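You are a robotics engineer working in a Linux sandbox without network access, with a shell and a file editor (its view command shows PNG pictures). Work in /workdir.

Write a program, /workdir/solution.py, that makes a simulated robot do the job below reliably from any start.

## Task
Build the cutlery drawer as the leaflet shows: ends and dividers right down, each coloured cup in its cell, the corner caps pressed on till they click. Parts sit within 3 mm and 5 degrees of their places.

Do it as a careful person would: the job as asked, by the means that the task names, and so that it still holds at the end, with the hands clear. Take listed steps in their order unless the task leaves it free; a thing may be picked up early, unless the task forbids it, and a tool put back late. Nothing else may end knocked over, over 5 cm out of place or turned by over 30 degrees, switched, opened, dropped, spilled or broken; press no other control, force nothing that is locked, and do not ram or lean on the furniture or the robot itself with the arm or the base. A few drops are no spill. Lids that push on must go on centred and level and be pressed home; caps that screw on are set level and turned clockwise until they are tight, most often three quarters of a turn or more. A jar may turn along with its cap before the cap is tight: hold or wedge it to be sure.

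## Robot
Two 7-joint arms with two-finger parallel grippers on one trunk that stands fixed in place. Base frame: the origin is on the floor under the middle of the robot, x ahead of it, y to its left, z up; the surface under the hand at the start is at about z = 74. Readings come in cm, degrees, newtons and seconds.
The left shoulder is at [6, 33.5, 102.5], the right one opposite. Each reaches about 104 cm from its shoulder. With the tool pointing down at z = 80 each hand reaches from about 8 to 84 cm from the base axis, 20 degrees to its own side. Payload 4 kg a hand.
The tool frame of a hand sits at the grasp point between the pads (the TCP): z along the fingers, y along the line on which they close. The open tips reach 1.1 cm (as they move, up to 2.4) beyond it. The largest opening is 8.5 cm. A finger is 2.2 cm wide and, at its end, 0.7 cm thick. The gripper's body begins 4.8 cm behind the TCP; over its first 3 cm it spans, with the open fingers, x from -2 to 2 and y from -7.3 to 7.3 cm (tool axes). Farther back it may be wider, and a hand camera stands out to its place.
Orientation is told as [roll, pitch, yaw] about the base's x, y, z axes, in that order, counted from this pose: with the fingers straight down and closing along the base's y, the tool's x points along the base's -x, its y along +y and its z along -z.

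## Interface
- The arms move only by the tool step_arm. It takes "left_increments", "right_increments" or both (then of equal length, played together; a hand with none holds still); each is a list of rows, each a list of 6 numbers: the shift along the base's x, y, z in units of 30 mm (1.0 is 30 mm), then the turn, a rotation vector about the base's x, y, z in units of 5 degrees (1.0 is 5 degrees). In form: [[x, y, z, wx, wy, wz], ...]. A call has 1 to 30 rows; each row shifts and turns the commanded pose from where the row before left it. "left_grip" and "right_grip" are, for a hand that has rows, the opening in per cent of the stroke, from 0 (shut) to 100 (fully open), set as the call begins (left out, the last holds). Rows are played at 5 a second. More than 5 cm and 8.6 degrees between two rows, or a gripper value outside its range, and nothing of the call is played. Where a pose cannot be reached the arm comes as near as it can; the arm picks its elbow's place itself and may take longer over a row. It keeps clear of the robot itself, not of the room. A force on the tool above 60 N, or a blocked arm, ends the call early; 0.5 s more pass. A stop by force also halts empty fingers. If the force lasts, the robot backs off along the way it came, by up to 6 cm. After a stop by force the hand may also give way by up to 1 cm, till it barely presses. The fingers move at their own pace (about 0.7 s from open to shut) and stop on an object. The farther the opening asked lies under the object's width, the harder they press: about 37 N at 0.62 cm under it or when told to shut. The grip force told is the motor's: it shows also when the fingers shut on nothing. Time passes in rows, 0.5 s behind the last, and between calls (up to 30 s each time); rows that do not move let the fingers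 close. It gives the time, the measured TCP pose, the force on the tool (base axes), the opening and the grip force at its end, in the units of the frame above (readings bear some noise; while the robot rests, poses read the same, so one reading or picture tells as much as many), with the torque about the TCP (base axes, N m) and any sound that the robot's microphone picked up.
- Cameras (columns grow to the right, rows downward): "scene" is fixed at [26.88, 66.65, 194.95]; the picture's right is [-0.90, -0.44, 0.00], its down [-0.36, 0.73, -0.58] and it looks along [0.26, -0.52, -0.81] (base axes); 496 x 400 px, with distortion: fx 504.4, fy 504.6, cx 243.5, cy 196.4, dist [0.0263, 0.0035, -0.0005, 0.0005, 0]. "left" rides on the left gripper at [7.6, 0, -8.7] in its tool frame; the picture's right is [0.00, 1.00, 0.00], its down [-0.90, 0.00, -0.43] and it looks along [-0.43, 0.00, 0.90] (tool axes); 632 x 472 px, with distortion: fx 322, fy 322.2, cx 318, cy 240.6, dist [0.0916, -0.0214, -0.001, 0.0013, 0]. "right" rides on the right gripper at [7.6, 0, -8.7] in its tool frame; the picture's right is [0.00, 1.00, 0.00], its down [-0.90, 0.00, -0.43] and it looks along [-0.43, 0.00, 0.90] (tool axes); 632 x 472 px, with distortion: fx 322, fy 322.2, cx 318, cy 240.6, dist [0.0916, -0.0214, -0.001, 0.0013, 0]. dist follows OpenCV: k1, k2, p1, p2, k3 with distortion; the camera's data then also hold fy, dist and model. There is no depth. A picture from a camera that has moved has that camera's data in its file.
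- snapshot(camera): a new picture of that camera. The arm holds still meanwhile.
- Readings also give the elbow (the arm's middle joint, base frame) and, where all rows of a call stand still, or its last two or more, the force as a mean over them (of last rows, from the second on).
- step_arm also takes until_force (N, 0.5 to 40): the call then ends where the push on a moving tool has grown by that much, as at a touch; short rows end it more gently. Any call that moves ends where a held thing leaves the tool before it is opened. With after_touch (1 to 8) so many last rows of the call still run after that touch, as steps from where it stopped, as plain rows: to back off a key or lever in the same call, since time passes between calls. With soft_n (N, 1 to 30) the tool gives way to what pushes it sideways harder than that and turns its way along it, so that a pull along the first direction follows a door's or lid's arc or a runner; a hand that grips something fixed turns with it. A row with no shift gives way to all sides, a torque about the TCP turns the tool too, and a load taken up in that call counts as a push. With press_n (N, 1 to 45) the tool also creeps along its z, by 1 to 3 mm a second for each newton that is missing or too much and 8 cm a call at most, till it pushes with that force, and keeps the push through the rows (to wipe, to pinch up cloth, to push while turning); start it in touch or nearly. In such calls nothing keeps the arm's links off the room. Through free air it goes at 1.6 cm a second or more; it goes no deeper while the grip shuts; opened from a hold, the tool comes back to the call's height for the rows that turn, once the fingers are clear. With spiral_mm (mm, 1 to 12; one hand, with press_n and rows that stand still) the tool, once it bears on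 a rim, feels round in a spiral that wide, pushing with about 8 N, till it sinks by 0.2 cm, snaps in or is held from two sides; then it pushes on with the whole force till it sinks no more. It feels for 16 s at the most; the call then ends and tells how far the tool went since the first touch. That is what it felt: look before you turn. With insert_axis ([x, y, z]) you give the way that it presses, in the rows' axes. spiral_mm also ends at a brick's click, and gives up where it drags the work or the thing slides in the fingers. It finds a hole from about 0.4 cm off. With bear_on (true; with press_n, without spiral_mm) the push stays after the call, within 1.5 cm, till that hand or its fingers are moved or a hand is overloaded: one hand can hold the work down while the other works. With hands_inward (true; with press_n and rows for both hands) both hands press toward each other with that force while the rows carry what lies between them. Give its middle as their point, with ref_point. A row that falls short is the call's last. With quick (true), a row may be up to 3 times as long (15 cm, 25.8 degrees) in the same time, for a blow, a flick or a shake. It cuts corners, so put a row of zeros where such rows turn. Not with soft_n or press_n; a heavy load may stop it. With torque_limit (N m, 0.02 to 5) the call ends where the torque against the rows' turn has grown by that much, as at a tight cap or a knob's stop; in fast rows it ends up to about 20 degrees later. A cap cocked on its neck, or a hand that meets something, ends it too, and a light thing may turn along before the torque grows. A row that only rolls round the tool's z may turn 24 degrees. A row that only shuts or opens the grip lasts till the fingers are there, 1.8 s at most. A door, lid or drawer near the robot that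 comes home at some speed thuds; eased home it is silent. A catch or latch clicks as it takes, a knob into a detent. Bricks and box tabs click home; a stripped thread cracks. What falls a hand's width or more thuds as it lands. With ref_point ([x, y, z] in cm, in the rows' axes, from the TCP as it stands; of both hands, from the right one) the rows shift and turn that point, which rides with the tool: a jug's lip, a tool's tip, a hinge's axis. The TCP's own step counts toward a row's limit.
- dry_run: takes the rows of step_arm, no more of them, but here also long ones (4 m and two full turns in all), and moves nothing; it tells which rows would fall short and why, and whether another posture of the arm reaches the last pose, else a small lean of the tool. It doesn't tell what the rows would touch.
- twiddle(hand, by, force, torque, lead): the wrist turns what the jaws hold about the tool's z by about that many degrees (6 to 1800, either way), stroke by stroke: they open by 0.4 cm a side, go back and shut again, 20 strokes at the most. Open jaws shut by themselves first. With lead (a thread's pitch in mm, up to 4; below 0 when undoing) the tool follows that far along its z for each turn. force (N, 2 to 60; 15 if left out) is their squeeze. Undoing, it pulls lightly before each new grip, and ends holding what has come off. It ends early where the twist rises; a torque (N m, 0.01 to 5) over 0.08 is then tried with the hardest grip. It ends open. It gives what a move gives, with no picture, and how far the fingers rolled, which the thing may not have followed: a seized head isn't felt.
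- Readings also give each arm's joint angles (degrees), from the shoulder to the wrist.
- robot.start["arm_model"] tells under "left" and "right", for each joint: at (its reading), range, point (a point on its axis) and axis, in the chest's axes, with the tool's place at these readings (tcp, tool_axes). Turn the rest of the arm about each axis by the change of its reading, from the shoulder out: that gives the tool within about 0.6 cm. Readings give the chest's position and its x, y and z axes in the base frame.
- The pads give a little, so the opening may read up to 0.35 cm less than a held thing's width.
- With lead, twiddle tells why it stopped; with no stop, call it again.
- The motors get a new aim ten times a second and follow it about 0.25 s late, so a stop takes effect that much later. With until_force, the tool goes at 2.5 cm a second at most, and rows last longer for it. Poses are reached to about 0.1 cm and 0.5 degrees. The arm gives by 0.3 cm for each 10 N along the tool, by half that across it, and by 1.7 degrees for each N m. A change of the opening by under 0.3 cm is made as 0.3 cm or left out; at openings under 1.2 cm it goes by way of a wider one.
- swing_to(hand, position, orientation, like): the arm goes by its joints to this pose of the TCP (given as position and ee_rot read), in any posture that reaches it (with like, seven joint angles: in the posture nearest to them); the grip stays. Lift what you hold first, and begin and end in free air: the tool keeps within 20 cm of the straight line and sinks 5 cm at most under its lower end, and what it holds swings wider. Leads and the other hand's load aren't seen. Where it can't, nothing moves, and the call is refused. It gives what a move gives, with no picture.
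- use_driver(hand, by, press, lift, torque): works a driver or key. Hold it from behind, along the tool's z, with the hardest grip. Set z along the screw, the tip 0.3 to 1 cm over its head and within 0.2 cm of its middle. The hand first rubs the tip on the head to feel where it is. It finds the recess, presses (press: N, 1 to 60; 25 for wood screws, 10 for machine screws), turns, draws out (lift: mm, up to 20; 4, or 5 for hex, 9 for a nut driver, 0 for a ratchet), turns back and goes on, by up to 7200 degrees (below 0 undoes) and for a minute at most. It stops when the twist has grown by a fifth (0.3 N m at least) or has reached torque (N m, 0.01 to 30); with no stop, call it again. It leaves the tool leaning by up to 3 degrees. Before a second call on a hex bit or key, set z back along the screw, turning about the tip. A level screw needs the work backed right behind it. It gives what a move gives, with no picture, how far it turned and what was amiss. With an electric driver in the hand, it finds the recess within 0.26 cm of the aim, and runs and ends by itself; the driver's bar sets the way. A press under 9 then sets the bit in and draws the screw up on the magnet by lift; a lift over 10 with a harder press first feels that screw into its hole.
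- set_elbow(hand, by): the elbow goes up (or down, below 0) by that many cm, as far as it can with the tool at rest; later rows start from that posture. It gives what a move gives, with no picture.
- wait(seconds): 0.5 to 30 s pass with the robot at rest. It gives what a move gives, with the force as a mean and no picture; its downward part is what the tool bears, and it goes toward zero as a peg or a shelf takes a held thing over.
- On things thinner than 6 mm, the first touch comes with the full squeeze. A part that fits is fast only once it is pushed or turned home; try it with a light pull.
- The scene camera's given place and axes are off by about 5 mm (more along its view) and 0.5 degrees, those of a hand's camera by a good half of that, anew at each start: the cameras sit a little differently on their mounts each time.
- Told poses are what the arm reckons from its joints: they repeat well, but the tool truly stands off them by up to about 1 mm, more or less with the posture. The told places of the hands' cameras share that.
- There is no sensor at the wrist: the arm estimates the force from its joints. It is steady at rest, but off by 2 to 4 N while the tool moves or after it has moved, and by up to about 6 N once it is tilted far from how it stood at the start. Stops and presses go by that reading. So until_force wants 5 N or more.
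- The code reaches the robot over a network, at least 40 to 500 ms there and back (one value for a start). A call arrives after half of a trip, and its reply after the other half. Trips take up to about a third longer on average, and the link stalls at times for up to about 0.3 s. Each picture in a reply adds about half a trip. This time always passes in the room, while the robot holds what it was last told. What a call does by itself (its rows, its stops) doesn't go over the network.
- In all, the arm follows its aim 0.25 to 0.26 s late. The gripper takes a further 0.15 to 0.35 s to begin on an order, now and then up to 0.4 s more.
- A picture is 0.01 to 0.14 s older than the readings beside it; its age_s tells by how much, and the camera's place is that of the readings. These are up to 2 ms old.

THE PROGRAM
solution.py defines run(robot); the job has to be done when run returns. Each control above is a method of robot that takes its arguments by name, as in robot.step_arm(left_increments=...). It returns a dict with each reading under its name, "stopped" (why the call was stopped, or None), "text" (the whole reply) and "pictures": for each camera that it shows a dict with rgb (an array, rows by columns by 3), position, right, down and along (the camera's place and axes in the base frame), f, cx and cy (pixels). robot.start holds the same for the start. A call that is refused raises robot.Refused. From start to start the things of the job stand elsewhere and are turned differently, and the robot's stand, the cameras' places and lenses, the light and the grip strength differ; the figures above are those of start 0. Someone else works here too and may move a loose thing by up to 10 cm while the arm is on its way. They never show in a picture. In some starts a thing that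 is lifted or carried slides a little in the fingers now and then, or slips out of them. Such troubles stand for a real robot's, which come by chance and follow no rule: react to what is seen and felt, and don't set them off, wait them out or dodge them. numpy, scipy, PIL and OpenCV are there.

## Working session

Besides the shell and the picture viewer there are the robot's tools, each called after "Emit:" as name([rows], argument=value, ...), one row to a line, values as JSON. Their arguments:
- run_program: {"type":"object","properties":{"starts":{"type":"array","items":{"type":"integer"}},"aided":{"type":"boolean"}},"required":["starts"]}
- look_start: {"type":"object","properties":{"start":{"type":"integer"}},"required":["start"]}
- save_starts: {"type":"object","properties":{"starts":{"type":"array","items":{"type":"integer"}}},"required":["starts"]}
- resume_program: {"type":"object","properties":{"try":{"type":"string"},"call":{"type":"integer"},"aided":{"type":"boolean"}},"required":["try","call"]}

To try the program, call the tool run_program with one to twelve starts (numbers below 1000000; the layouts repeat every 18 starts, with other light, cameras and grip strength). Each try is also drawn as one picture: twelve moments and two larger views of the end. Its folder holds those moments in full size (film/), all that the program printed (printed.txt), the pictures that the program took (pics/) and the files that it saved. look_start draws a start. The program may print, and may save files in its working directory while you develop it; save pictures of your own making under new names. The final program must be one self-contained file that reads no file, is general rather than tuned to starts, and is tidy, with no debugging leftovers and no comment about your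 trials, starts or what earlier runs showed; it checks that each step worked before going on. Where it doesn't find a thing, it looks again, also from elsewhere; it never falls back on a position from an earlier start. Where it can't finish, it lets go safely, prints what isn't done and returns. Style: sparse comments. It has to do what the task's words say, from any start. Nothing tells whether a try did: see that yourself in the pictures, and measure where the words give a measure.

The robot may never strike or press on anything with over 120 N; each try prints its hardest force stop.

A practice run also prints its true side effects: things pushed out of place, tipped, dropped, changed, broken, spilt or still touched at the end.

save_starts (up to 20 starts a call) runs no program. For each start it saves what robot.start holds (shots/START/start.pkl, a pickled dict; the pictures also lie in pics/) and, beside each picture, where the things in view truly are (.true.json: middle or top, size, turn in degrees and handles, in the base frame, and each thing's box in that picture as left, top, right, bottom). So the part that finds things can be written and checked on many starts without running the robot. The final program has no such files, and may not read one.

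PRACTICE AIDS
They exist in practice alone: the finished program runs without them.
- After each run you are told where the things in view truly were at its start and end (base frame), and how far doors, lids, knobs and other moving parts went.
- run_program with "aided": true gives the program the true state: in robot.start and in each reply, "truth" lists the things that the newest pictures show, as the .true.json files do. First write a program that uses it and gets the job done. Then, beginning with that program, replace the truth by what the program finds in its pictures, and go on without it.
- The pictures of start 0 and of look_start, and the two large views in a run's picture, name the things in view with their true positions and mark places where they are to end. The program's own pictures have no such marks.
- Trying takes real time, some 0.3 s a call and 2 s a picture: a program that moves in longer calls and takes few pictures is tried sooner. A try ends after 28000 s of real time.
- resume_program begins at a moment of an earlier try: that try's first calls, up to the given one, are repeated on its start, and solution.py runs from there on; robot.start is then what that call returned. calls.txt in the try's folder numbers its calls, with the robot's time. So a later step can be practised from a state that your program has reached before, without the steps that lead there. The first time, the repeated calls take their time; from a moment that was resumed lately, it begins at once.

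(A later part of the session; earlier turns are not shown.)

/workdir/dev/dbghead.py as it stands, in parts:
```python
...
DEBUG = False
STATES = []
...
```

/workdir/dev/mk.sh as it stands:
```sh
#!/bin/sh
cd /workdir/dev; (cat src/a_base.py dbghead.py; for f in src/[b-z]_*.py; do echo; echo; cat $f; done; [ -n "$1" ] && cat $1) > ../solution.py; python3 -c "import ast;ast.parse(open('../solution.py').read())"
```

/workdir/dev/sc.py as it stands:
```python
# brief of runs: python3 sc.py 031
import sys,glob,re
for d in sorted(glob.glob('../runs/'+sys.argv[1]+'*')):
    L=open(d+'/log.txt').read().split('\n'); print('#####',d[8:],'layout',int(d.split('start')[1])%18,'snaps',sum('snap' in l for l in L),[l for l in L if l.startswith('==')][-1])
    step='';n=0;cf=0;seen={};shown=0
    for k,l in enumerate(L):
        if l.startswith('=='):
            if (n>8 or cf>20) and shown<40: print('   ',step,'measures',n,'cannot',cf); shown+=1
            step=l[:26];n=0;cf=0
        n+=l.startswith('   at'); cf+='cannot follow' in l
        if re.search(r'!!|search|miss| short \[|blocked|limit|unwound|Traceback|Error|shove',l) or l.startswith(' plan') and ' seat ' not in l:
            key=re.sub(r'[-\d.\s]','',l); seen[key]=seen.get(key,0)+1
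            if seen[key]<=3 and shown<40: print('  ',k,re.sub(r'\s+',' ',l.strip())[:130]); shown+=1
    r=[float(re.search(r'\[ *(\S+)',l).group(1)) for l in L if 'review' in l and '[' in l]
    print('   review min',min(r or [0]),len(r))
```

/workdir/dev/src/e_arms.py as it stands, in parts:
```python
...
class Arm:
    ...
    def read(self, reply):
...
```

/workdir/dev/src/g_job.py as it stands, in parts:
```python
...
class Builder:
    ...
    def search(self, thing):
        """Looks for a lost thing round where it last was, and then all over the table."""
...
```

```bash
cd /workdir/dev; python3 sc.py 059_start12 2>&1 | cut -c1-170; grep -n -B14 -A25 "out of reach" ../runs/059_start120/log.txt | cut -c1-170
```

```text
##### 059_start120 layout 12 snaps 4 == 13 a corner cap clock 1160.3 cpu 335
   20 plan the back 5.53 right table 1.2 [ 56. -28. 74.]
   196 !! the place of the red cup is out of reach
   198 plan the red cup 3.94 left table 5.6 [ 52. -24. 74.]
   review min 16.67 13
##### 059_start121 layout 13 snaps 4 == 12 a corner cap clock 1192.1 cpu 326
   20 plan the back 5.37 right table 1.2 [ 48. -32. 74.]
   review min 18.12 13
##### 059_start122 layout 14 snaps 4 == 12 a corner cap clock 1151.5 cpu 338
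   40 plan the front 9.54 left table 1.6 [68. 40. 74.]
   review min 7.46 13
##### 059_start123 layout 15 snaps 4 == 12 a corner cap clock 1144.7 cpu 324
   20 plan the back 6.05 right table 1.2 [ 72. -32. 74.]
   47 plan the front 5.25 left table 1.6 [64. 28. 74.]
   158 plan the teal cup 4.31 left table 5.6 [52. 20. 74.]
   review min 16.4 13
##### 059_start124 layout 16 snaps 4 == 13 a corner cap clock 1131.0 cpu 327
   20 plan the back 11.33 right table 1.2 [ 60. -32. 74.]
   151 plan the teal cup 5.28 left table 5.6 [56. 24. 74.]
   179 !! the yellow cup is not where it was
   181 search 124 5 yellow cup 0.94 [71.14 30.94 77.31] 122.95 0.02
   review min 19.53 13
183-   at 2.52 2.48 0.07 [ 0.03 -0.02 -2.5  -0.17 -0.24 -0.59]
184-   in hand 0.72 [ 0.01  0.07  0.    0.19 -0.09  0.07] [ 0.05  0.08 -0.09  0.14  0.03  0.01] [67.85 -5.41 73.97]
185-   at 0.02 -0.01 0.04 [ 0.03  0.01 -0.    0.26 -0.03 -0.11]
186-   seen 127 shell [67.85 -5.49 74.  ] -78.93 0.96
187-   inspect yellow cup 0.83 0.02 0.03 [-0.   -0.03  0.01  0.03  0.07 -0.09]
188-== 8 the red cup clock 700.0 cpu 216
189- plan the red cup 1.94 left seat 5.6 [ 64.46 -21.54  76.96]
190-   seen 128 red cup [60.92 36.57 73.99] -89.71 0.94
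191-   seen 129 red cup [60.93 36.51 73.98] -89.28 0.97
192-   round [-0.05 -0.05 -0.05  0.2  -0.08  0.28]
193-   gripped 5.63 5.6
194-   seen 131 shell [67.87 -5.49 73.96] -78.87 0.92
195-   in hand 0.87 [ 0.1  -0.72  0.23 -6.8  -0.94  0.02] [0.03 0.04 0.   0.01 0.02 0.04] [67.87 -5.5  73.96]
196-   at 7.29 6.55 0.7 [-0.26  0.63 -6.92  7.15  0.79  0.02]
197:!! the place of the red cup is out of reach
198-== 9 the red cup clock 746.5 cpu 226
199- plan the red cup 3.94 left table 5.6 [ 52. -24.  74.]
200-   down [ 0.07 -0.08  0.05 -0.25  0.01 -0.15]
201- plan the red cup 0.0 right seat 5.6 [ 64.51 -21.56  76.95]
202-   seen 132 red cup [ 52.02 -24.04  74.  ] -90.43 0.97
203-   seen 133 red cup [ 52.07 -24.1   74.  ] -90.71 0.95
204-   round [-0.03 -0.03  0.04  0.31 -0.01  0.09]
205-   gripped 5.61 5.6
206-   seen 135 shell [67.8 -5.5 74. ] -78.92 0.94
207-   in hand 0.89 [-0.    0.04  0.01  0.88  0.21  0.32] [-0.07 -0.05  0.09  0.04 -0.08  0.12] [67.8 -5.5 74. ]
208-   at 6.64 6.49 0.1 [-0.02 -0.08 -6.56 -1.1  -0.56 -0.16]
209-   seen 137 shell [67.81 -5.51 74.  ] -78.93 0.92
210-   in hand 0.81 [ 0.    0.01  0.01  0.01 -0.04  0.11] [-0.05 -0.05  0.09  0.01 -0.05  0.11] [67.81 -5.51 74.  ]
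211-   at 5.4 5.37 0.06 [-0.02 -0.04 -5.38  0.02  0.26 -0.21]
212-   in hand 0.82 [-0.02  0.04  0.    0.36  0.11 -0.14] [-0.05 -0.02  0.08 -0.01 -0.06  0.11] [67.81 -5.5  73.99]
213-   at 2.44 2.36 0.02 [ 0.02 -0.   -2.4  -0.61 -0.32 -0.09]
214-   in hand 0.86 [-0.02  0.02  0.02  0.06  0.11 -0.25] [-0.06 -0.03  0.09  0.01 -0.11  0.08] [67.82 -5.5  74.02]
215-   at 0.05 -0.0 0.1 [ 0.05 -0.04 -0.02  0.3  -0.18  0.49]
216-   seen 143 shell [67.83 -5.5  73.97] -78.93 0.91
217-   inspect red cup 0.78 -0.03 0.06 [ 0.02 -0.05 -0.05 -0.25 -0.12 -0.03]
218-== 10 a corner cap clock 837.3 cpu 249
219- plan a corner cap 0.56 right seat 2.1 [ 81.31 -21.82  81.56]
220-   seen 144 corner cap [ 58.64 -37.74  74.  ] -119.92 0.91
221-   seen 145 corner cap [ 58.66 -37.77  74.  ] -119.92 0.87
222-   round [-0.03  0.04 -0.01 -0.13  0.18  0.01]
```

```bash
cd /workdir/dev; cat > fin.py <<'EOF'
import glob,ast,re
parts=[open(f).read() for f in sorted(glob.glob('src/*.py'))]
s='\n\n\n'.join(p.rstrip('\n') for p in parts)+'\n'
s=''.join(l for l in s.splitlines(True) if not l.rstrip().endswith('# dbg'))
ast.parse(s); assert not re.search('dbg|DEBUG|STATES|pickle|checkpoint',s)
open('final.py','w').write(s)
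print(len(s.splitlines()), max(map(len,s.splitlines())))
EOF
python3 fin.py; python3 -m pyflakes final.py 2>&1 | head; grep -n "#" final.py | cut -c1-170; python3 - <<'EOF'
import ast,re,collections
s=open('/workdir/dev/final.py').read(); t=ast.parse(s)
names=set()
for n in ast.walk(t):
    if isinstance(n,(ast.FunctionDef,ast.ClassDef)): names.add(n.name)
    if isinstance(n,ast.Name) and isinstance(n.ctx,ast.Store): names.add(n.id)
    if isinstance(n,ast.Attribute) and isinstance(n.ctx,ast.Store): names.add(n.attr)
    if isinstance(n,ast.arg): names.add(n.arg)
print([n for n in names if len(re.findall(r'\b'+n+r'\b',s))<2])
for f in ast.walk(t):
    if isinstance(f,ast.FunctionDef):
        st={n.id for n in ast.walk(f) if isinstance(n,ast.Name) and isinstance(n.ctx,ast.Store)}|{a.arg for a in f.args.args}
        ld={n.id for n in ast.walk(f) if isinstance(n,ast.Name) and isinstance(n.ctx,ast.Load)}
        if st-ld-{'_','self'}: print(f.name,st-ld-{'_','self'})
print(collections.Counter(len(l)//10*10 for l in s.splitlines() if len(l)>=120))
EOF
./mk.sh
```

```text
2148 141
python3.13: No module named pyflakes
93:# ---------------------------------------------------------------- shapes (cm; z up from the foot)
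276:# points on the rim of a thing's opening, and points within it
296:# ---------------------------------------------------------------- edge fitting
570:# ---------------------------------------------------------------- finding things
572:# log(R/G), log(B/G) and log brightness against the table's: the range of each
967:# ---------------------------------------------------------------- the arms
975:# extra height, a bow toward the robot, and whether the tool stands upright on the way
1318:# ---------------------------------------------------------------- planning
1320:# an edge to grip: a point on it, the way out, the line on which the fingers close, and what is tried there
1334:# the first edge of each part is the one by which it is set in
1340:# parts that can be gripped from all round: the width, and how far the fingertips go past the middle
1574:# ---------------------------------------------------------------- the job
1577:# target, heading, elevation and distance of the left hand's views; the right hand's are their mirror images
1583:# sideways tries when a part catches on its way in
1832:            # between its walls a part cannot be beside its place, whatever the little that shows of the shell says
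1995:            # a tip's edge tilts the cap unless the arm's slanting push is aimed through the pin
['wrap']
fit {'size'}
Counter({120: 42, 130: 15, 140: 3})
```

Emit:
run_program(starts=[125,126,127,128,129,130,131,132,133,134,135,137])

```text
start 125: the program ran to its end; ended at 1307 s after 555 calls; force stops 0; side effects: none; picture: runs/060_start125/film.png
truly, at the start (base frame, cm): drawer shell middle [67.8, -16.3, 78.1], turned -89.0 degrees; drawer back middle [65.3, -40.8, 77.3], turned -88.0 degrees; cutlery drawer front middle [68.1, 13.3, 78.6], turned 103.0 degrees; cross divider middle [67.0, -51.3, 77.2], turned 34.0 degrees; long divider middle [43.9, -17.5, 77.2], turned -76.0 degrees; cross divider middle [69.5, -55.1, 77.2], turned 34.0 degrees; long divider middle [48.2, -16.5, 77.2], turned -76.0 degrees; drawer cup middle [62.0, 26.2, 77.3], turned -93.0 degrees; drawer cup middle [85.8, 19.8, 77.3], turned -95.0 degrees; drawer cup middle [46.1, 26.5, 77.3], turned 70.0 degrees; corner cap middle [51.8, 8.8, 74.6], turned 17.0 degrees; corner cap middle [40.1, 12.3, 74.6], turned -133.0 degrees; corner cap middle [54.3, -44.7, 74.6], turned 9.0 degrees; corner cap middle [47.4, -61.0, 74.6], turned 126.0 degrees; short stand middle [68.2, -53.2, 75.0], turned 34.0 degrees; long stand middle [46.0, -17.0, 75.0], turned -76.0 degrees
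truly, at the end (base frame, cm): drawer shell middle [67.8, -16.2, 78.1], turned -89.0 degrees; drawer back middle [68.0, -34.8, 78.1], turned 91.0 degrees; cutlery drawer front middle [67.6, 5.3, 79.4], turned -89.0 degrees; cross divider middle [67.9, -28.1, 77.5], turned 0.0 degrees; long divider middle [64.6, -16.2, 77.6], turned -90.0 degrees; cross divider middle [67.9, -21.7, 77.5], turned 1.0 degrees; long divider middle [71.0, -16.2, 77.5], turned -89.0 degrees; drawer cup middle [61.6, -31.3, 78.1], turned 89.0 degrees; drawer cup middle [67.9, -31.3, 78.1], turned -89.0 degrees; drawer cup middle [74.3, -31.2, 78.1], turned 0.0 degrees; corner cap middle [77.8, 2.5, 82.2], turned 162.0 degrees; corner cap middle [57.6, 2.3, 82.2], turned -142.0 degrees; corner cap middle [78.1, -34.7, 82.2], turned 101.0 degrees; corner cap middle [57.9, -34.9, 82.2], turned -160.0 degrees; long stand middle [46.0, -17.0, 75.0], turned -76.0 degrees

start 126: the program ran to its end; ended at 1239 s after 570 calls; force stops 0; side effects: none; picture: runs/060_start126/film.png
truly, at the start (base frame, cm): drawer shell middle [71.0, -10.9, 78.1], turned -90.0 degrees; drawer back middle [77.4, -36.9, 77.3], turned -92.0 degrees; cutlery drawer front middle [67.7, 18.6, 78.6], turned -112.0 degrees; cross divider middle [66.5, -46.3, 77.2], turned -25.0 degrees; long divider middle [49.7, -13.0, 77.2], turned -100.0 degrees; cross divider middle [64.6, -50.4, 77.2], turned -25.0 degrees; long divider middle [54.1, -13.7, 77.2], turned -100.0 degrees; drawer cup middle [64.6, 35.4, 77.3], turned -90.0 degrees; drawer cup middle [82.0, 32.3, 77.3], turned -98.0 degrees; drawer cup middle [54.3, 32.4, 77.3], turned -111.0 degrees; corner cap middle [47.8,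 15.5, 74.6], turned 176.0 degrees; corner cap middle [50.1, 10.3, 74.6], turned 159.0 degrees; corner cap middle [57.3, -35.9, 74.6], turned 12.0 degrees; corner cap middle [45.1, -41.8, 74.6], turned 98.0 degrees; short stand middle [65.5, -48.3, 75.0], turned -25.0 degrees; long stand middle [51.9, -13.4, 75.0], turned -100.0 degrees
truly, at the end (base frame, cm): drawer shell middle [71.0, -10.9, 78.1], turned -90.0 degrees; drawer back middle [70.8, -29.5, 78.1], turned 90.0 degrees; cutlery drawer front middle [71.2, 10.6, 79.4], turned -90.0 degrees; cross divider middle [70.9, -22.8, 77.5], turned 0.0 degrees; long divider middle [67.8, -10.9, 77.5], turned -90.0 degrees; cross divider middle [70.9, -16.4, 77.5], turned 0.0 degrees; long divider middle [74.1, -10.9, 77.5], turned -90.0 degrees; drawer cup middle [64.5, -26.1, 78.1], turned 90.0 degrees; drawer cup middle [70.9, -26.1, 78.1], turned -91.0 degrees; drawer cup middle [77.4, -26.1, 78.1], turned 180.0 degrees; corner cap middle [61.0, 7.7, 82.2], turned 139.0 degrees; corner cap middle [81.2, 7.6, 82.2], turned 172.0 degrees; corner cap middle [81.0, -29.6, 82.2], turned -45.0 degrees; corner cap middle [60.8, -29.5, 82.2], turned 82.0 degrees; long stand middle [51.8, -13.4, 75.0], turned -99.0 degrees
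Trying again with the front: the front is not where it was.

start 127: the program ran to its end; ended at 1314 s after 606 calls; force stops 0; side effects: none; picture: runs/060_start127/film.png
truly, at the start (base frame, cm): drawer shell middle [65.5, -2.0, 78.1], turned -85.0 degrees; drawer back middle [63.0, -25.5, 77.3], turned -90.0 degrees; cutlery drawer front middle [65.1, 29.1, 78.6], turned -104.0 degrees; cross divider middle [66.8, -33.2, 77.2], turned -27.0 degrees; long divider middle [42.1, 8.0, 77.2], turned -98.0 degrees; cross divider middle [64.8, -37.2, 77.2], turned -27.0 degrees; long divider middle [46.6, 7.3, 77.2], turned -98.0 degrees; drawer cup middle [62.9, 45.5, 77.3], turned 87.0 degrees; drawer cup middle [76.6, 41.3, 77.3], turned -85.0 degrees; drawer cup middle [49.1, 45.8, 77.3], turned 88.0 degrees; corner cap middle [55.3, 43.0, 74.6], turned -141.0 degrees; corner cap middle [42.8, 30.6, 74.6], turned -2.0 degrees; corner cap middle [40.9, -18.4, 74.6], turned -166.0 degrees; corner cap middle [45.7, -30.5, 74.6], turned -28.0 degrees; long stand middle [44.3, 7.7, 75.0], turned -98.0 degrees
truly, at the end (base frame, cm): drawer shell middle [65.6, -1.9, 78.1], turned -85.0 degrees; drawer back middle [67.2, -20.4, 78.1], turned 95.0 degrees; cutlery drawer front middle [63.6, 19.5, 79.4], turned -85.0 degrees; cross divider middle [66.6, -13.7, 77.5], turned 5.0 degrees; long divider middle [62.3, -2.1, 77.5], turned -85.0 degrees; cross divider middle [66.0, -7.3, 77.5], turned 5.0 degrees; long divider middle [68.7, -1.6, 77.5], turned -85.0 degrees; drawer cup middle [60.5, -17.5, 78.1], turned -85.0 degrees; drawer cup middle [67.0, -16.8, 78.1], turned -85.0 degrees; drawer cup middle [73.3, -16.3, 78.1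], turned -174.0 degrees; corner cap middle [73.9, 17.6, 82.2], turned -5.0 degrees; corner cap middle [53.8, 15.7, 82.2], turned 88.0 degrees; corner cap middle [57.2, -21.3, 82.2], turned -39.0 degrees; corner cap middle [77.3, -19.5, 82.2], turned 81.0 degrees; long stand middle [44.3, 7.7, 75.0], turned -98.0 degrees; short stand middle [65.8, -35.2, 75.0], turned -27.0 degrees

start 128: the program ran to its end; ended at 1215 s after 531 calls; force stops 0; side effects: none; picture: runs/060_start128/film.png
truly, at the start (base frame, cm): drawer shell middle [60.2, -8.2, 78.1], turned -106.0 degrees; drawer back middle [65.4, -35.2, 77.3], turned -81.0 degrees; cutlery drawer front middle [53.8, 21.1, 78.6], turned -82.0 degrees; cross divider middle [62.2, -45.1, 77.2], turned 8.0 degrees; long divider middle [34.9, -12.0, 77.2], turned -91.0 degrees; cross divider middle [62.8, -49.6, 77.2], turned 8.0 degrees; long divider middle [39.4, -12.1, 77.2], turned -91.0 degrees; drawer cup middle [54.8, 37.6, 77.3], turned -61.0 degrees; drawer cup middle [80.6, 21.3, 77.3], turned 152.0 degrees; drawer cup middle [39.3, 36.7, 77.3], turned 90.0 degrees; corner cap middle [37.3, 20.9, 74.6], turned 54.0 degrees; corner cap middle [35.5, 12.2, 74.6], turned -118.0 degrees; corner cap middle [50.2, -40.2, 74.6], turned -77.0 degrees; corner cap middle [38.7, -51.4, 74.6], turned -78.0 degrees; short stand middle [62.5, -47.3, 75.0], turned 8.0 degrees; long stand middle [37.2, -12.0, 75.0], turned -91.0 degrees
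truly, at the end (base frame, cm): drawer shell middle [60.2, -8.2, 78.1], turned -106.0 degrees; drawer back middle [55.2, -26.2, 78.1], turned 74.0 degrees; cutlery drawer front middle [65.9, 12.5, 79.4], turned -106.0 degrees; cross divider middle [57.0, -19.7, 77.6], turned -16.0 degrees; long divider middle [57.1, -7.4, 77.5], turned -105.0 degrees; cross divider middle [58.7, -13.5, 77.5], turned -16.0 degrees; long divider middle [63.2, -9.1, 77.5], turned -105.0 degrees; drawer cup middle [50.0, -21.1, 78.1], turned -16.0 degrees; drawer cup middle [56.2, -22.7, 78.1], turned 165.0 degrees; drawer cup middle [62.3, -24.4, 78.1], turned 75.0 degrees; corner cap middle [55.4, 12.4, 82.2], turned 38.0 degrees; corner cap middle [74.9, 7.0, 82.2], turned -4.0 degrees; corner cap middle [64.9, -28.8, 82.2], turned -3.0 degrees; corner cap middle [45.5, -23.4, 82.2], turned -43.0 degrees; long stand middle [37.2, -12.0, 75.0], turned -91.0 degrees

start 129: the program ran to its end; ended at 1533 s after 738 calls; force stops 0; side effects: none; picture: runs/060_start129/film.png
truly, at the start (base frame, cm): drawer shell middle [62.3, -11.9, 78.1], turned 78.0 degrees; drawer back middle [58.0, -35.5, 77.3], turned -90.0 degrees; cutlery drawer front middle [60.9, 21.9, 78.6], turned -85.0 degrees; cross divider middle [61.7, -44.2, 77.2], turned 33.0 degrees; long divider middle [37.8, -9.7, 77.2], turned -89.0 degrees; cross divider middle [64.1, -47.9, 77.2], turned 33.0 degrees; long divider middle [42.3, -9.6, 77.2], turned -89.0 degrees; drawer cup middle [60.1, 31.8, 77.3], turned -93.0 degrees; drawer cup middle [82.7, 31.7, 77.3], turned 141.0 degrees; drawer cup middle [45.0, 38.1, 77.3], turned 21.0 degrees; corner cap middle [36.6, 25.9,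 74.6], turned -119.0 degrees; corner cap middle [59.1, 13.8, 74.6], turned 84.0 degrees; corner cap middle [50.4, -43.9, 74.6], turned 48.0 degrees; corner cap middle [35.7, -34.4, 74.6], turned -23.0 degrees; long stand middle [40.1, -9.7, 75.0], turned -89.0 degrees; short stand middle [62.9, -46.0, 75.0], turned 33.0 degrees
truly, at the end (base frame, cm): drawer shell middle [62.3, -11.8, 78.1], turned 78.0 degrees; drawer back middle [66.2, 6.5, 78.1], turned -102.0 degrees; cutlery drawer front middle [57.9, -32.8, 79.4], turned 78.0 degrees; cross divider middle [63.5, -6.4, 77.5], turned -12.0 degrees; long divider middle [65.5, -12.4, 77.5], turned 78.0 degrees; cross divider middle [64.8, -0.1, 77.5], turned -12.0 degrees; long divider middle [59.2, -11.1, 77.5], turned 78.0 degrees; drawer cup middle [71.7, 1.8, 78.1], turned 169.0 degrees; drawer cup middle [65.4, 3.1, 78.1], turned 78.0 degrees; drawer cup middle [59.1, 4.4, 78.1], turned -12.0 degrees; corner cap middle [76.0, 4.4, 82.2], turned 153.0 degrees; corner cap middle [56.3, 8.5, 82.2], turned 113.0 degrees; corner cap middle [48.6, -27.9, 82.2], turned 137.0 degrees; corner cap middle [68.4, -32.1, 82.2], turned 56.0 degrees; long stand middle [40.0, -9.7, 75.0], turned -89.0 degrees
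Trying again with a long divider: the long divider slipped out.
Trying again with the yellow cup: the yellow cup is not where it was.

start 130: the program ran to its end; ended at 1382 s after 543 calls; force stops 0; side effects: none; picture: runs/060_start130/film.png
truly, at the start (base frame, cm): drawer shell middle [61.2, -15.0, 78.1], turned 79.0 degrees; drawer back middle [61.8, -42.8, 77.3], turned -92.0 degrees; cutlery drawer front middle [60.1, 14.1, 78.6], turned -97.0 degrees; cross divider middle [57.7, -50.6, 77.2], turned 14.0 degrees; long divider middle [35.3, -17.5, 77.2], turned -91.0 degrees; cross divider middle [58.8, -55.0, 77.2], turned 14.0 degrees; long divider middle [39.8, -17.6, 77.2], turned -91.0 degrees; drawer cup middle [55.6, 26.6, 77.3], turned -21.0 degrees; drawer cup middle [74.6, 29.9, 77.3], turned -129.0 degrees; drawer cup middle [41.8, 21.8, 77.3], turned -101.0 degrees; corner cap middle [39.6, 13.8, 74.6], turned -29.0 degrees; corner cap middle [33.4, 4.0, 74.6], turned 59.0 degrees; corner cap middle [45.4, -40.6, 74.6], turned -69.0 degrees; corner cap middle [36.8, -42.2, 74.6], turned 135.0 degrees; long stand middle [37.5, -17.5, 75.0], turned -91.0 degrees; short stand middle [58.2, -52.8, 75.0], turned 14.0 degrees
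truly, at the end (base frame, cm): drawer shell middle [61.2, -14.9, 78.1], turned 79.0 degrees; drawer back middle [64.9, 3.3, 78.1], turned -101.0 degrees; cutlery drawer front middle [57.0, -36.0, 79.4], turned 79.0 degrees; cross divider middle [62.3, -9.5, 77.5], turned -11.0 degrees; long divider middle [64.3, -15.5, 77.5], turned 79.0 degrees; cross divider middle [63.5, -3.3, 77.6], turned -11.0 degrees; long divider middle [58.1, -14.3, 77.5], turned 79.0 degrees; drawer cup middle [70.5, -1.3, 78.1], turned -101.0 degrees; drawer cup middle [64.1, 0.0, 78.1], turned 169.0 degrees; drawer cup middle [57.9, 1.0, 78.1], turned -11.0 degrees; corner cap middle [55.0, 5.3, 82.2], turned -35.0 degrees; corner cap middle [74.8, 1.3, 82.2], turned 148.0 degrees; corner cap middle [47.7, -31.2, 82.2], turned -120.0 degrees; corner cap middle [67.5, -35.2, 82.2], turned -131.0 degrees; long stand middle [37.5, -17.5, 75.0], turned -91.0 degrees
Trying again with a corner cap: the corner cap is not where it was.

start 131: the program ran to its end; ended at 1306 s after 568 calls; force stops 0; side effects: none; picture: runs/060_start131/film.png
truly, at the start (base frame, cm): drawer shell middle [51.9, -4.3, 78.1], turned 87.0 degrees; drawer back middle [53.8, -28.4, 77.3], turned -93.0 degrees; cutlery drawer front middle [62.7, 25.9, 78.6], turned -89.0 degrees; cross divider middle [60.1, -35.7, 77.2], turned 11.0 degrees; long divider middle [30.5, -10.7, 77.2], turned -87.0 degrees; cross divider middle [61.0, -40.1, 77.2], turned 11.0 degrees; long divider middle [35.0, -10.4, 77.2], turned -87.0 degrees; drawer cup middle [43.5, 27.4, 77.3], turned -83.0 degrees; drawer cup middle [71.0, 39.4, 77.3], turned 180.0 degrees; drawer cup middle [41.9, 37.3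, 77.3], turned -159.0 degrees; corner cap middle [31.4, 31.3, 74.6], turned -89.0 degrees; corner cap middle [31.2, 19.3, 74.6], turned -110.0 degrees; corner cap middle [38.8, -40.1, 74.6], turned 100.0 degrees; corner cap middle [43.6, -54.8, 74.6], turned -60.0 degrees; short stand middle [60.5, -37.9, 75.0], turned 11.0 degrees; long stand middle [32.7, -10.6, 75.0], turned -87.0 degrees
truly, at the end (base frame, cm): drawer shell middle [51.9, -4.3, 78.1], turned 87.0 degrees; drawer back middle [52.9, 14.3, 78.1], turned -93.0 degrees; cutlery drawer front middle [50.7, -25.7, 79.4], turned 87.0 degrees; cross divider middle [52.2, 1.2, 77.5], turned -3.0 degrees; long divider middle [55.1, -4.5, 77.5], turned 87.0 degrees; cross divider middle [52.6, 7.6, 77.5], turned -3.0 degrees; long divider middle [48.7, -4.1, 77.5], turned 87.0 degrees; drawer cup middle [59.1, 10.5, 78.1], turned 177.0 degrees; drawer cup middle [52.7, 10.7, 78.1], turned 87.0 degrees; drawer cup middle [46.4, 11.2, 78.1], turned 176.0 degrees; corner cap middle [63.1, 13.7, 82.2], turned 118.0 degrees; corner cap middle [42.9, 14.9, 82.2], turned 177.0 degrees; corner cap middle [40.8, -22.3, 82.2], turned -163.0 degrees; corner cap middle [61.0, -23.4, 82.2], turned -43.0 degrees; long stand middle [32.7, -10.6, 75.0], turned -87.0 degrees
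Trying again with the red cup: the red cup is not where it was.

start 132: the program ran to its end; ended at 1360 s after 699 calls; force stops 0; side effects: none; picture: runs/060_start132/film.png
truly, at the start (base frame, cm): drawer shell middle [68.0, 4.1, 78.1], turned -90.0 degrees; drawer back middle [69.0, -23.0, 77.3], turned -78.0 degrees; cutlery drawer front middle [74.5, 30.8, 78.6], turned 88.0 degrees; cross divider middle [60.9, -33.5, 77.2], turned -5.0 degrees; long divider middle [47.7, -7.3, 77.2], turned -91.0 degrees; cross divider middle [60.5, -37.9, 77.2], turned -5.0 degrees; long divider middle [52.2, -7.4, 77.2], turned -91.0 degrees; drawer cup middle [64.0, 40.5, 77.3], turned 156.0 degrees; drawer cup middle [80.9, 41.3, 77.3], turned -137.0 degrees; drawer cup middle [51.7, 38.8, 77.3], turned -169.0 degrees; corner cap middle [45.3, 33.3, 74.6], turned -23.0 degrees; corner cap middle [57.6, 31.2, 74.6], turned 51.0 degrees; corner cap middle [43.3, -27.5, 74.6], turned 171.0 degrees; corner cap middle [46.9, -32.8, 74.6], turned 178.0 degrees; short stand middle [60.7, -35.7, 75.0], turned -5.0 degrees; long stand middle [49.9, -7.4, 75.0], turned -91.0 degrees
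truly, at the end (base frame, cm): drawer shell middle [68.0, 4.1, 78.1], turned -90.0 degrees; drawer back middle [68.2, -14.5, 78.1], turned 90.0 degrees; cutlery drawer front middle [67.8, 25.6, 79.4], turned -90.0 degrees; cross divider middle [68.0, -1.4, 77.5], turned 1.0 degrees; long divider middle [71.2, 4.2, 77.5], turned -90.0 degrees; cross divider middle [68.1, -7.8, 77.5], turned 1.0 degrees; long divider middle [64.8, 4.1, 77.5], turned -89.0 degrees; drawer cup middle [61.8, -11.0, 78.1], turned -178.0 degrees; drawer cup middle [68.2, -10.9, 78.1], turned -179.0 degrees; drawer cup middle [74.6, -10.8, 78.1], turned 0.0 degrees; corner cap middle [57.7, 22.7, 82.2], turned 99.0 degrees; corner cap middle [77.9, 22.8, 82.2], turned 25.0 degrees; corner cap middle [58.1, -14.5, 82.2], turned 170.0 degrees; corner cap middle [78.3, -14.4, 82.2], turned -102.0 degrees; long stand middle [49.9, -7.4, 75.0], turned -91.0 degrees
Trying again with the front: the front slipped out.

start 133: the program ran to its end; ended at 1244 s after 526 calls; force stops 0; side effects: none; picture: runs/060_start133/film.png
truly, at the start (base frame, cm): drawer shell middle [57.3, -0.1, 78.1], turned -103.0 degrees; drawer back middle [63.7, -27.2, 77.3], turned -101.0 degrees; cutlery drawer front middle [46.9, 33.9, 78.6], turned -90.0 degrees; cross divider middle [64.3, -33.9, 77.2], turned 8.0 degrees; long divider middle [33.8, -7.2, 77.2], turned -86.0 degrees; cross divider middle [65.0, -38.4, 77.2], turned 8.0 degrees; long divider middle [38.3, -6.9, 77.2], turned -86.0 degrees; drawer cup middle [55.5, 43.1, 77.3], turned -102.0 degrees; drawer cup middle [77.9, 39.3, 77.3], turned -10.0 degrees; drawer cup middle [36.0, 47.9, 77.3], turned 94.0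 degrees; corner cap middle [30.0, 20.8, 74.6], turned 134.0 degrees; corner cap middle [43.5, 26.2, 74.6], turned -106.0 degrees; corner cap middle [28.0, -18.9, 74.6], turned -137.0 degrees; corner cap middle [36.6, -31.6, 74.6], turned 127.0 degrees; short stand middle [64.7, -36.2, 75.0], turned 8.0 degrees; long stand middle [36.0, -7.1, 75.0], turned -86.0 degrees
truly, at the end (base frame, cm): drawer shell middle [57.3, -0.1, 78.1], turned -103.0 degrees; drawer back middle [53.2, -18.3, 78.1], turned 77.0 degrees; cutlery drawer front middle [61.9, 20.8, 79.4], turned -103.0 degrees; cross divider middle [54.7, -11.8, 77.5], turned -13.0 degrees; long divider middle [54.1, 0.5, 77.5], turned -103.0 degrees; cross divider middle [56.1, -5.5, 77.5], turned -13.0 degrees; long divider middle [60.4, -0.8, 77.5], turned -103.0 degrees; drawer cup middle [47.7, -13.4, 78.1], turned -103.0 degrees; drawer cup middle [53.9, -14.8, 78.1], turned -13.0 degrees; drawer cup middle [60.2, -16.3, 78.1], turned -13.0 degrees; corner cap middle [51.4, 20.2, 82.2], turned 81.0 degrees; corner cap middle [71.1, 15.8, 82.2], turned -43.0 degrees; corner cap middle [43.4, -16.1, 82.2], turned -168.0 degrees; corner cap middle [63.1, -20.5, 82.2], turned -106.0 degrees; long stand middle [36.0, -7.1, 75.0], turned -86.0 degrees

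start 134: the program ran to its end; ended at 1200 s after 851 calls; force stops 0; side effects: none; picture: runs/060_start134/film.png
truly, at the start (base frame, cm): drawer shell middle [57.1, -8.0, 78.1], turned -92.0 degrees; drawer back middle [54.9, -33.3, 77.3], turned -92.0 degrees; cutlery drawer front middle [56.1, 21.2, 78.6], turned -104.0 degrees; cross divider middle [58.4, -38.4, 77.2], turned -8.0 degrees; long divider middle [33.3, -5.5, 77.2], turned -92.0 degrees; cross divider middle [57.8, -42.9, 77.2], turned -8.0 degrees; long divider middle [37.8, -5.7, 77.2], turned -92.0 degrees; drawer cup middle [50.1, 44.7, 77.3], turned 117.0 degrees; drawer cup middle [61.6, 33.1, 77.3], turned -82.0 degrees; drawer cup middle [40.6, 33.9, 77.3], turned -116.0 degrees; corner cap middle [40.4, 23.8, 74.6], turned -152.0 degrees; corner cap middle [30.2, 19.7, 74.6], turned 170.0 degrees; corner cap middle [34.1, -34.6, 74.6], turned 43.0 degrees; corner cap middle [41.6, -43.6, 74.6], turned -22.0 degrees; long stand middle [35.6, -5.6, 75.0], turned -92.0 degrees; short stand middle [58.1, -40.7, 75.0], turned -8.0 degrees
truly, at the end (base frame, cm): drawer shell middle [57.1, -7.9, 78.1], turned -92.0 degrees; drawer back middle [56.3, -26.5, 78.1], turned 88.0 degrees; cutlery drawer front middle [57.9, 13.6, 79.4], turned -92.0 degrees; cross divider middle [56.8, -13.4, 77.5], turned -2.0 degrees; long divider middle [53.9, -7.8, 77.5], turned -92.0 degrees; cross divider middle [56.6, -19.8, 77.5], turned -2.0 degrees; long divider middle [60.3, -8.0, 77.5], turned -92.0 degrees; drawer cup middle [50.1, -22.8, 78.1], turned 87.0 degrees; drawer cup middle [56.4, -23.0, 78.1], turned -91.0 degrees; drawer cup middle [62.8, -23.2,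 78.1], turned -92.0 degrees; corner cap middle [67.9, 10.3, 82.2], turned -29.0 degrees; corner cap middle [47.7, 11.1, 82.2], turned 128.0 degrees; corner cap middle [46.3, -26.1, 82.2], turned 171.0 degrees; corner cap middle [66.5, -26.9, 82.2], turned 98.0 degrees; long stand middle [35.6, -5.6, 75.0], turned -92.0 degrees; short stand middle [58.1, -40.7, 75.0], turned -8.0 degrees

start 135: the program ran to its end; ended at 1263 s after 538 calls; force stops 0; side effects: none; picture: runs/060_start135/film.png
truly, at the start (base frame, cm): drawer shell middle [71.9, -1.2, 78.1], turned 100.0 degrees; drawer back middle [72.0, -30.6, 77.3], turned -72.0 degrees; cutlery drawer front middle [63.7, 26.1, 78.6], turned -88.0 degrees; cross divider middle [70.8, -41.1, 77.2], turned -6.0 degrees; long divider middle [49.0, -4.8, 77.2], turned -87.0 degrees; cross divider middle [70.4, -45.6, 77.2], turned -6.0 degrees; long divider middle [53.5, -4.5, 77.2], turned -87.0 degrees; drawer cup middle [81.6, 33.1, 77.3], turned 85.0 degrees; drawer cup middle [68.7, 46.3, 77.3], turned 116.0 degrees; drawer cup middle [59.4, 38.8, 77.3], turned 131.0 degrees; corner cap middle [49.1, 36.2, 74.6], turned 80.0 degrees; corner cap middle [53.2, 17.0, 74.6], turned 74.0 degrees; corner cap middle [54.9, -38.6, 74.6], turned -105.0 degrees; corner cap middle [46.8, -39.8, 74.6], turned 24.0 degrees; long stand middle [51.2, -4.6, 75.0], turned -87.0 degrees; short stand middle [70.6, -43.4, 75.0], turned -6.0 degrees
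truly, at the end (base frame, cm): drawer shell middle [72.0, -1.2, 78.1], turned 101.0 degrees; drawer back middle [68.5, 17.1, 78.1], turned -79.0 degrees; cutlery drawer front middle [75.9, -22.3, 79.4], turned 101.0 degrees; cross divider middle [70.9, 4.3, 77.5], turned 11.0 degrees; long divider middle [68.8, -1.8, 77.5], turned 101.0 degrees; cross divider middle [69.7, 10.5, 77.6], turned 11.0 degrees; long divider middle [75.1, -0.6, 77.5], turned 101.0 degrees; drawer cup middle [75.5, 14.9, 78.1], turned 101.0 degrees; drawer cup middle [69.2, 13.7, 78.1], turned 11.0 degrees; drawer cup middle [62.9, 12.5, 78.1], turned 10.0 degrees; corner cap middle [78.5, 19.0, 82.3], turned 10.0 degrees; corner cap middle [58.6, 15.3, 82.2], turned -161.0 degrees; corner cap middle [65.4, -21.3, 82.2], turned 67.0 degrees; corner cap middle [85.3, -17.6, 82.2], turned 11.0 degrees; long stand middle [51.2, -4.6, 75.0], turned -87.0 degrees

start 137: the program ran to its end; ended at 1211 s after 557 calls; force stops 0; side effects: none; picture: runs/060_start137/film.png
truly, at the start (base frame, cm): drawer shell middle [76.8, -1.5, 78.1], turned -100.0 degrees; drawer back middle [77.1, -27.5, 77.3], turned -92.0 degrees; cutlery drawer front middle [75.2, 30.3, 78.6], turned -89.0 degrees; cross divider middle [70.1, -35.3, 77.2], turned -27.0 degrees; long divider middle [50.7, -1.4, 77.2], turned -95.0 degrees; cross divider middle [68.0, -39.3, 77.2], turned -27.0 degrees; long divider middle [55.1, -1.8, 77.2], turned -95.0 degrees; drawer cup middle [69.1, 46.1, 77.3], turned -72.0 degrees; drawer cup middle [79.9, 41.3, 77.3], turned -104.0 degrees; drawer cup middle [57.0, 39.3, 77.3], turned 37.0 degrees; corner cap middle [50.8, 27.4, 74.6],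 turned -22.0 degrees; corner cap middle [56.9, 28.0, 74.6], turned 153.0 degrees; corner cap middle [53.8, -24.0, 74.6], turned -8.0 degrees; corner cap middle [54.4, -42.3, 74.6], turned 85.0 degrees; long stand middle [52.9, -1.6, 75.0], turned -95.0 degrees; short stand middle [69.0, -37.3, 75.0], turned -27.0 degrees
truly, at the end (base frame, cm): drawer shell middle [76.9, -1.5, 78.1], turned -99.0 degrees; drawer back middle [73.8, -19.8, 78.1], turned 81.0 degrees; cutlery drawer front middle [80.4, 19.8, 79.4], turned -99.0 degrees; cross divider middle [76.0, -6.9, 77.5], turned -9.0 degrees; long divider middle [80.0, -1.9, 77.5], turned -99.0 degrees; cross divider middle [74.9, -13.2, 77.6], turned -9.0 degrees; long divider middle [73.7, -0.9, 77.5], turned -99.0 degrees; drawer cup middle [68.1, -15.2, 78.1], turned -11.0 degrees; drawer cup middle [74.5, -16.3, 78.1], turned -100.0 degrees; drawer cup middle [80.7, -17.4, 78.1], turned -9.0 degrees; corner cap middle [69.9, 18.5, 82.2], turned 59.0 degrees; corner cap middle [89.9, 15.2, 82.2], turned -108.0 degrees; corner cap middle [83.8, -21.5, 82.2], turned 63.0 degrees; corner cap middle [63.8, -18.1, 82.2], turned 7.0 degrees; long stand middle [52.9, -1.6, 75.0], turned -95.0 degrees; short stand middle [69.0, -37.3, 75.0], turned -27.0 degrees
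Trying again with a long divider: the fingers do not get round the long divider.
```

```bash
cd /workdir/runs; sed -n 104,122p 060_start137/log.txt | cut -c1-190; echo; awk '/^== 10/,/^== 11/' 060_start134/log.txt | sed 's/cannot follow \(left\|right\).*/cannot \1/' | uniq -c | cut -c1-170; echo; grep -n "snap\|pressed\|inspect corner\|slant\|touched\|plan a corner" 060_start135/log.txt | cut -c1-170
```

```text
   at -0.01 -0.03 0.05 [-0.04  0.03  0.02  0.04 -0.08 -0.04]
   seen 71 shell [76.83 -1.44 73.97] -99.48 0.96
   inspect cross divider 0.93 0.01 0.01 [ 0.01  0.01  0.    0.15  0.03 -0.01]
== 4 a long divider clock 370.4 cpu 126 mem 206 260
 plan a long divider 5.94 right seat 0.6 [79.99 -1.95 74.77]
   seen 72 long divider [50.58 -1.68 74.49] -94.99 0.91
   seen 73 long divider [51.2  -1.76 74.49] -95.12 0.84
    right 394.4 stopped in row 7 (right hand): force  [-2.3  1.  -2. ] 1.44
   round [-0.13  0.02 -3.31  0.42  0.04  0.24]
!! the fingers do not get round the long divider
== 5 a long divider clock 397.3 cpu 131 mem 206 260
   search 79 6 long divider 0.89 [50.62 -1.49 77.22] -94.96 0.38
 plan a long divider 6.17 right seat 0.6 [79.99 -1.95 74.77]
    elbow off right 477.3 [ 34.6  -45.1  130.89] [ 27.66 -27.48 138.07] [-21.4  48.3 -60.3 103.   18.1  30.1  50.1] [50.32 -3.7  90.17]
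   seen 80 long divider [50.63 -1.5  74.47] -94.96 0.95
   seen 81 long divider [50.63 -1.5  74.47] -94.92 0.94
   round [-0.02 -0.1  -0.07  0.1  -0.14  0.16]
   gripped 0.61 0.6
   seen 83 shell [76.74 -1.56 73.91] -99.47 0.94

      1 == 10 a corner cap clock 835.1 cpu 259 mem 229 262
      1  plan a corner cap 0.37 right seat 2.1 [ 46.2  -26.19  81.55]
    111     cannot left
      1     elbow off left 880.1 [  2.71  58.09 136.1 ] [ 13.03  39.08 143.61] [-95.1  37.8 -80.  136.5 176.5  15.1  90.2] [ 51.32  45.01 100.27]
     14     cannot left
      1     elbow off left 884.2 [ -7.1   59.7  132.31] [ 11.06  41.37 143.53] [-113.9   45.8  -86.7  135.7  166.7    3.   111.9] [ 45.68  50.74 100.22]
      1    seen 147 corner cap [ 34.06 -34.56  74.  ] 179.81 0.91
      1    seen 148 corner cap [ 34.1  -34.58  74.  ] 179.8 0.86
      1    round [-0.04 -0.08  0.01  0.    0.2   0.2 ]
      1    gripped 2.08 2.1
    168     cannot left
      1    seen 149 shell [57.   -7.92 73.96] -92.07 0.88
      1    in hand 0.93 [ 0.05 -0.05 -0.01  1.08  0.94  0.  ] [-0.  0. -0. -0. -0.  0.] [57.01 -7.91 73.97]
      1    at 2.81 2.81 0.13 [ 0.01  0.13 -2.81 -1.09 -0.98 -0.05]
      1    seen 150 shell [56.99 -7.91 73.95] -92.09 0.88
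      1    in hand 0.93 [-0.   -0.01 -0.    0.01 -0.06 -0.01] [-0.  0.  0.  0. -0.  0.] [56.99 -7.91 73.93]
      1    at 1.38 1.38 0.06 [ 0.04  0.04 -1.38 -0.2   0.27 -0.03]
      1     right 951.5 stopped in row 13 (right hand): force  [-2.3 -0.4  1.5] 2.08
      1    cap at 0.04 0.04 0.07
      1    seen 152 shell [57.   -7.95 73.94] -92.09 0.92
      1    inspect corner cap 0.81 0.07 0.02 [-0.01  0.01  0.07  0.45  0.24  0.01]
      1    seen 153 shell [57.01 -7.94 73.94] -92.13 0.92
      1     right 976.2 stopped in row 11 (right hand): force  [-0.7 -1.4  0. ] 0.0
      1    touched [0.03 0.05 0.04] [-0.7 -1.4  0. ]
      1     right 978.4 None snap [-6.  -2.8 24. ] 0.0
      1    pressed 24 [ 0.04  0.04 -0.11] [-6.  -2.8 24. ]
     34     cannot left
      1     elbow off left 996.8 [ 23.79   8.4  131.6 ] [  5.42  11.12 138.13] [ 55.7  47.  -59.4 101.9  92.   99.7  88.5] [ 31.14 -14.82 100.16]
      1    seen 155 shell [57.   -7.94 73.91] -92.18 0.87
      1    inspect corner cap 0.84 0.08 0.02 [-0.01  0.01  0.08  0.25  0.52 -0.02]
      1 == 11 a corner cap clock 1001.5 cpu 292 mem 229 262

206: plan a corner cap 0.0 left seat 2.1 [58.51 15.32 81.61]
220:   inspect corner cap 0.86 0.04 0.01 [ 0.   -0.01  0.04  0.12 -0.11 -0.01]
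223:   touched [ 0.08 -0.09  0.03] [1.9 1.2 0.9]
224:    left 886.4 None snap [-4.   4.4 23.6] 0.0
225:   pressed 24 [ 0.04 -0.06 -0.13] [-4.   4.4 23.6]
227:   inspect corner cap 0.86 0.08 0.01 [ 0.   -0.01  0.08 -0.73 -0.07 -0.  ]
229: plan a corner cap 0.6 left seat 2.1 [78.47 19.03 81.64]
243:   inspect corner cap 0.92 0.03 0.0 [ 0.   -0.    0.03  0.16 -0.06 -0.  ]
245:   touched [ 0.08 -0.06 -0.14] [0.6 0.  6.8]
246:   pressed 15 [ 0.1  -0.06 -0.18] [-2.7  0.7 14.7]
247:    left 988.6 None snap [ 1.  -0.4 -1. ] 0.0
248:   slant [ 0.32 -0.05]
250:   inspect corner cap 0.88 0.1 0.01 [ 0.01 -0.    0.1  -0.16 -0.18 -0.01]
252: plan a corner cap 0.0 right seat 2.1 [ 65.4  -21.29  81.6 ]
266:   inspect corner cap 0.75 0.03 0.01 [ 0.01 -0.01  0.03 -0.21  0.14  0.01]
269:   touched [ 0.06 -0.03  0.03] [-0.9 -1.8 -0.4]
270:    right 1095.1 None snap [-10.3  -5.4  24.8] 0.0
271:   pressed 24 [ 0.04 -0.04 -0.15] [-10.3  -5.4  24.8]
273:   inspect corner cap 0.8 0.07 0.01 [-0.01  0.    0.07  0.08  0.67  0.02]
275: plan a corner cap 10.3 right seat 2.1 [ 85.17 -17.58  82.  ]
289:   inspect corner cap 0.77 0.04 0.01 [ 0.01  0.    0.04 -0.28  0.07  0.  ]
292:   touched [ 0.03  0.06 -0.04] [ 1.  -2.3  2. ]
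293:   pressed 15 [ 0.15  0.06 -0.1 ] [-5.2 -4.5 14.5]
294:   slant [0.36 0.06]
296:   touched [-0.04  0.09 -0.05] [ 0.2 -2.1 -0.5]
297:    right 1215.0 None snap [-12.7  -5.4  23.4] 0.0
298:   pressed 24 [-0.05  0.11 -0.23] [-12.7  -5.4  23.4]
300:   inspect corner cap 0.65 0.08 0.01 [-0.   -0.01  0.08 -0.57 -0.15  0.01]
```

```bash
cd /workdir/dev; grep -n "wrap(" src/*.py *.py | grep -v "^ed\|def wrap" | cut -c1-80 | head -5; awk 'length>129 && !/# dbg$/ {print FILENAME":"FNR": "$0}' src/*.py
```

```text
h3.py:6:    r=np.degrees(np.unwrap(np.radians(roll)))
sv.py:13:        worst.append((round(min(norm(o.T[:3,3]-t.T[:3,3])+(abs(wrap(yaw
sv5.py:14:        worst.append((round(min(norm(o.T[:3,3]-t.T[:3,3])+(abs(wrap(ya
t7.py:10:        e=norm(w.T[:3,3]-t.T[:3,3]); ye=wrap(yaw_of(w.T)-yaw_of(t.T),{'
tail_sw.py:10:                r = robot.swing_to(hand=arm.hand, position=[pos[0]
src/b_shapes.py:185: MOUTHS = {"cup": (SQUARE * 2.67 + Z * 6.65, SQUARE * 1.8 + Z * 6.65), "cap": (SQUARE * 0.65 - Z * 0.05, SQUARE * (0.12, 0.18, 0) - Z * 0.05)}
src/d_find.py:107:             for layer, at, values in ((0, points, np.cos(twice)), (1, points, np.sin(twice)), (2, spots, np.full(len(spots), 0.4))):
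src/d_find.py:357:     votes = [evidence(views, stand, known)[0] + 200 * sum(norm(T[:3, 3] - stand.T[:3, 3]) < 1.5 for T in poses) for stand.T in poses]
src/e_arms.py:49:     return STOOP + np.sqrt(np.maximum(FOREARM ** 2 - (UPPER_ARM - 1 - height) ** 2, 0)), np.sqrt(np.maximum(STRETCH ** 2 - height ** 2, 0))
src/e_arms.py:270:             across = [within_reach(self.hand, tool_pose(start + (end - start) * s - X * inward * np.sin(np.pi * s), twist + spin * s,
src/e_arms.py:344:             goal = tool_pose(PARKING * (1, SIDE[self.hand], 1), 45 * SIDE[self.hand] + np.clip(self.roll, 70, 290) + 180 * self.flipped)
src/f_plan.py:28: AIR = np.array([pose(spot, R) for R in Rotation.random(700, 0).as_matrix() for spot in itertools.product((44, 54), (-12, 0, 12), (90, 99))])
src/f_plan.py:61:         return [((roll / 9) ** 2, raised(T, 0.1 + 0.017 * abs(roll)) @ turn(x=roll)) for T in alike(thing, seat) for roll in CAP_ROLLS]
src/f_plan.py:77:     return (strain(arm.hand, tools) + strain(arm.hand, raised(tools, 8))) / 2 + 4 * tools[..., 2, 1] ** 2 + misgiving(tools, mishaps)
src/f_plan.py:88:     return all(clearance(apply(backed_off(tool, off), hand_shape(round(min(width, OPEN), 1)).skin), obstacles, 0.8) >= margin + off / 12
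src/f_plan.py:252:             if self.thing.kind not in ROUND and giver is not taker and new.seats and not old.seats and norm(gap(old.T, new.T)[:3]) > 5:
src/g_job.py:46:     return [top + np.cross(EDGES[thing.kind][0].closing, Z) * along for along in ((8.7, -8.7) if thing.kind == "long" else (1.5, -1.5))]
src/g_job.py:134:             with mate.supposed_at(raised(mate.T, -sunk)), mate.slack() if mate.load else thing.loosened(AT_SEAT[thing.kind == "cap"]):
src/g_job.py:201:             arm.play([arm.T] * 2 + between(arm.T, backed_off(thing.T @ grasp.T, max(grasp.depth, 1) + 1.2), 1.5), width, until_force=8)
src/g_job.py:253:         stages = {"cap": (-0.9,), "cup": (entry - 2, 0), "long": (entry - 0.9, 3.1, 1.6, -0.35)}.get(thing.kind, (entry - 0.9, 2.5, -0.35))
src/g_job.py:394:             if "snap" in arm.heard or norm(slid[:2]) > 0.4 or slid[2] < -2.5 or arm.play([arm.T] * 8, press_n=force, insert_axis=[0, 0, -1]):
src/g_job.py:404:         for arm, twist, lean, heading in itertools.product(self.arms, range(0, 360, 90), (0, 12, 18, 24, 32), range(-45, 46, 15)):
src/g_job.py:455:             if thing.lost and len(thing.mishaps) < 12 and (thing.T is not None and thing not in self.missing or thing is self.shell):
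```

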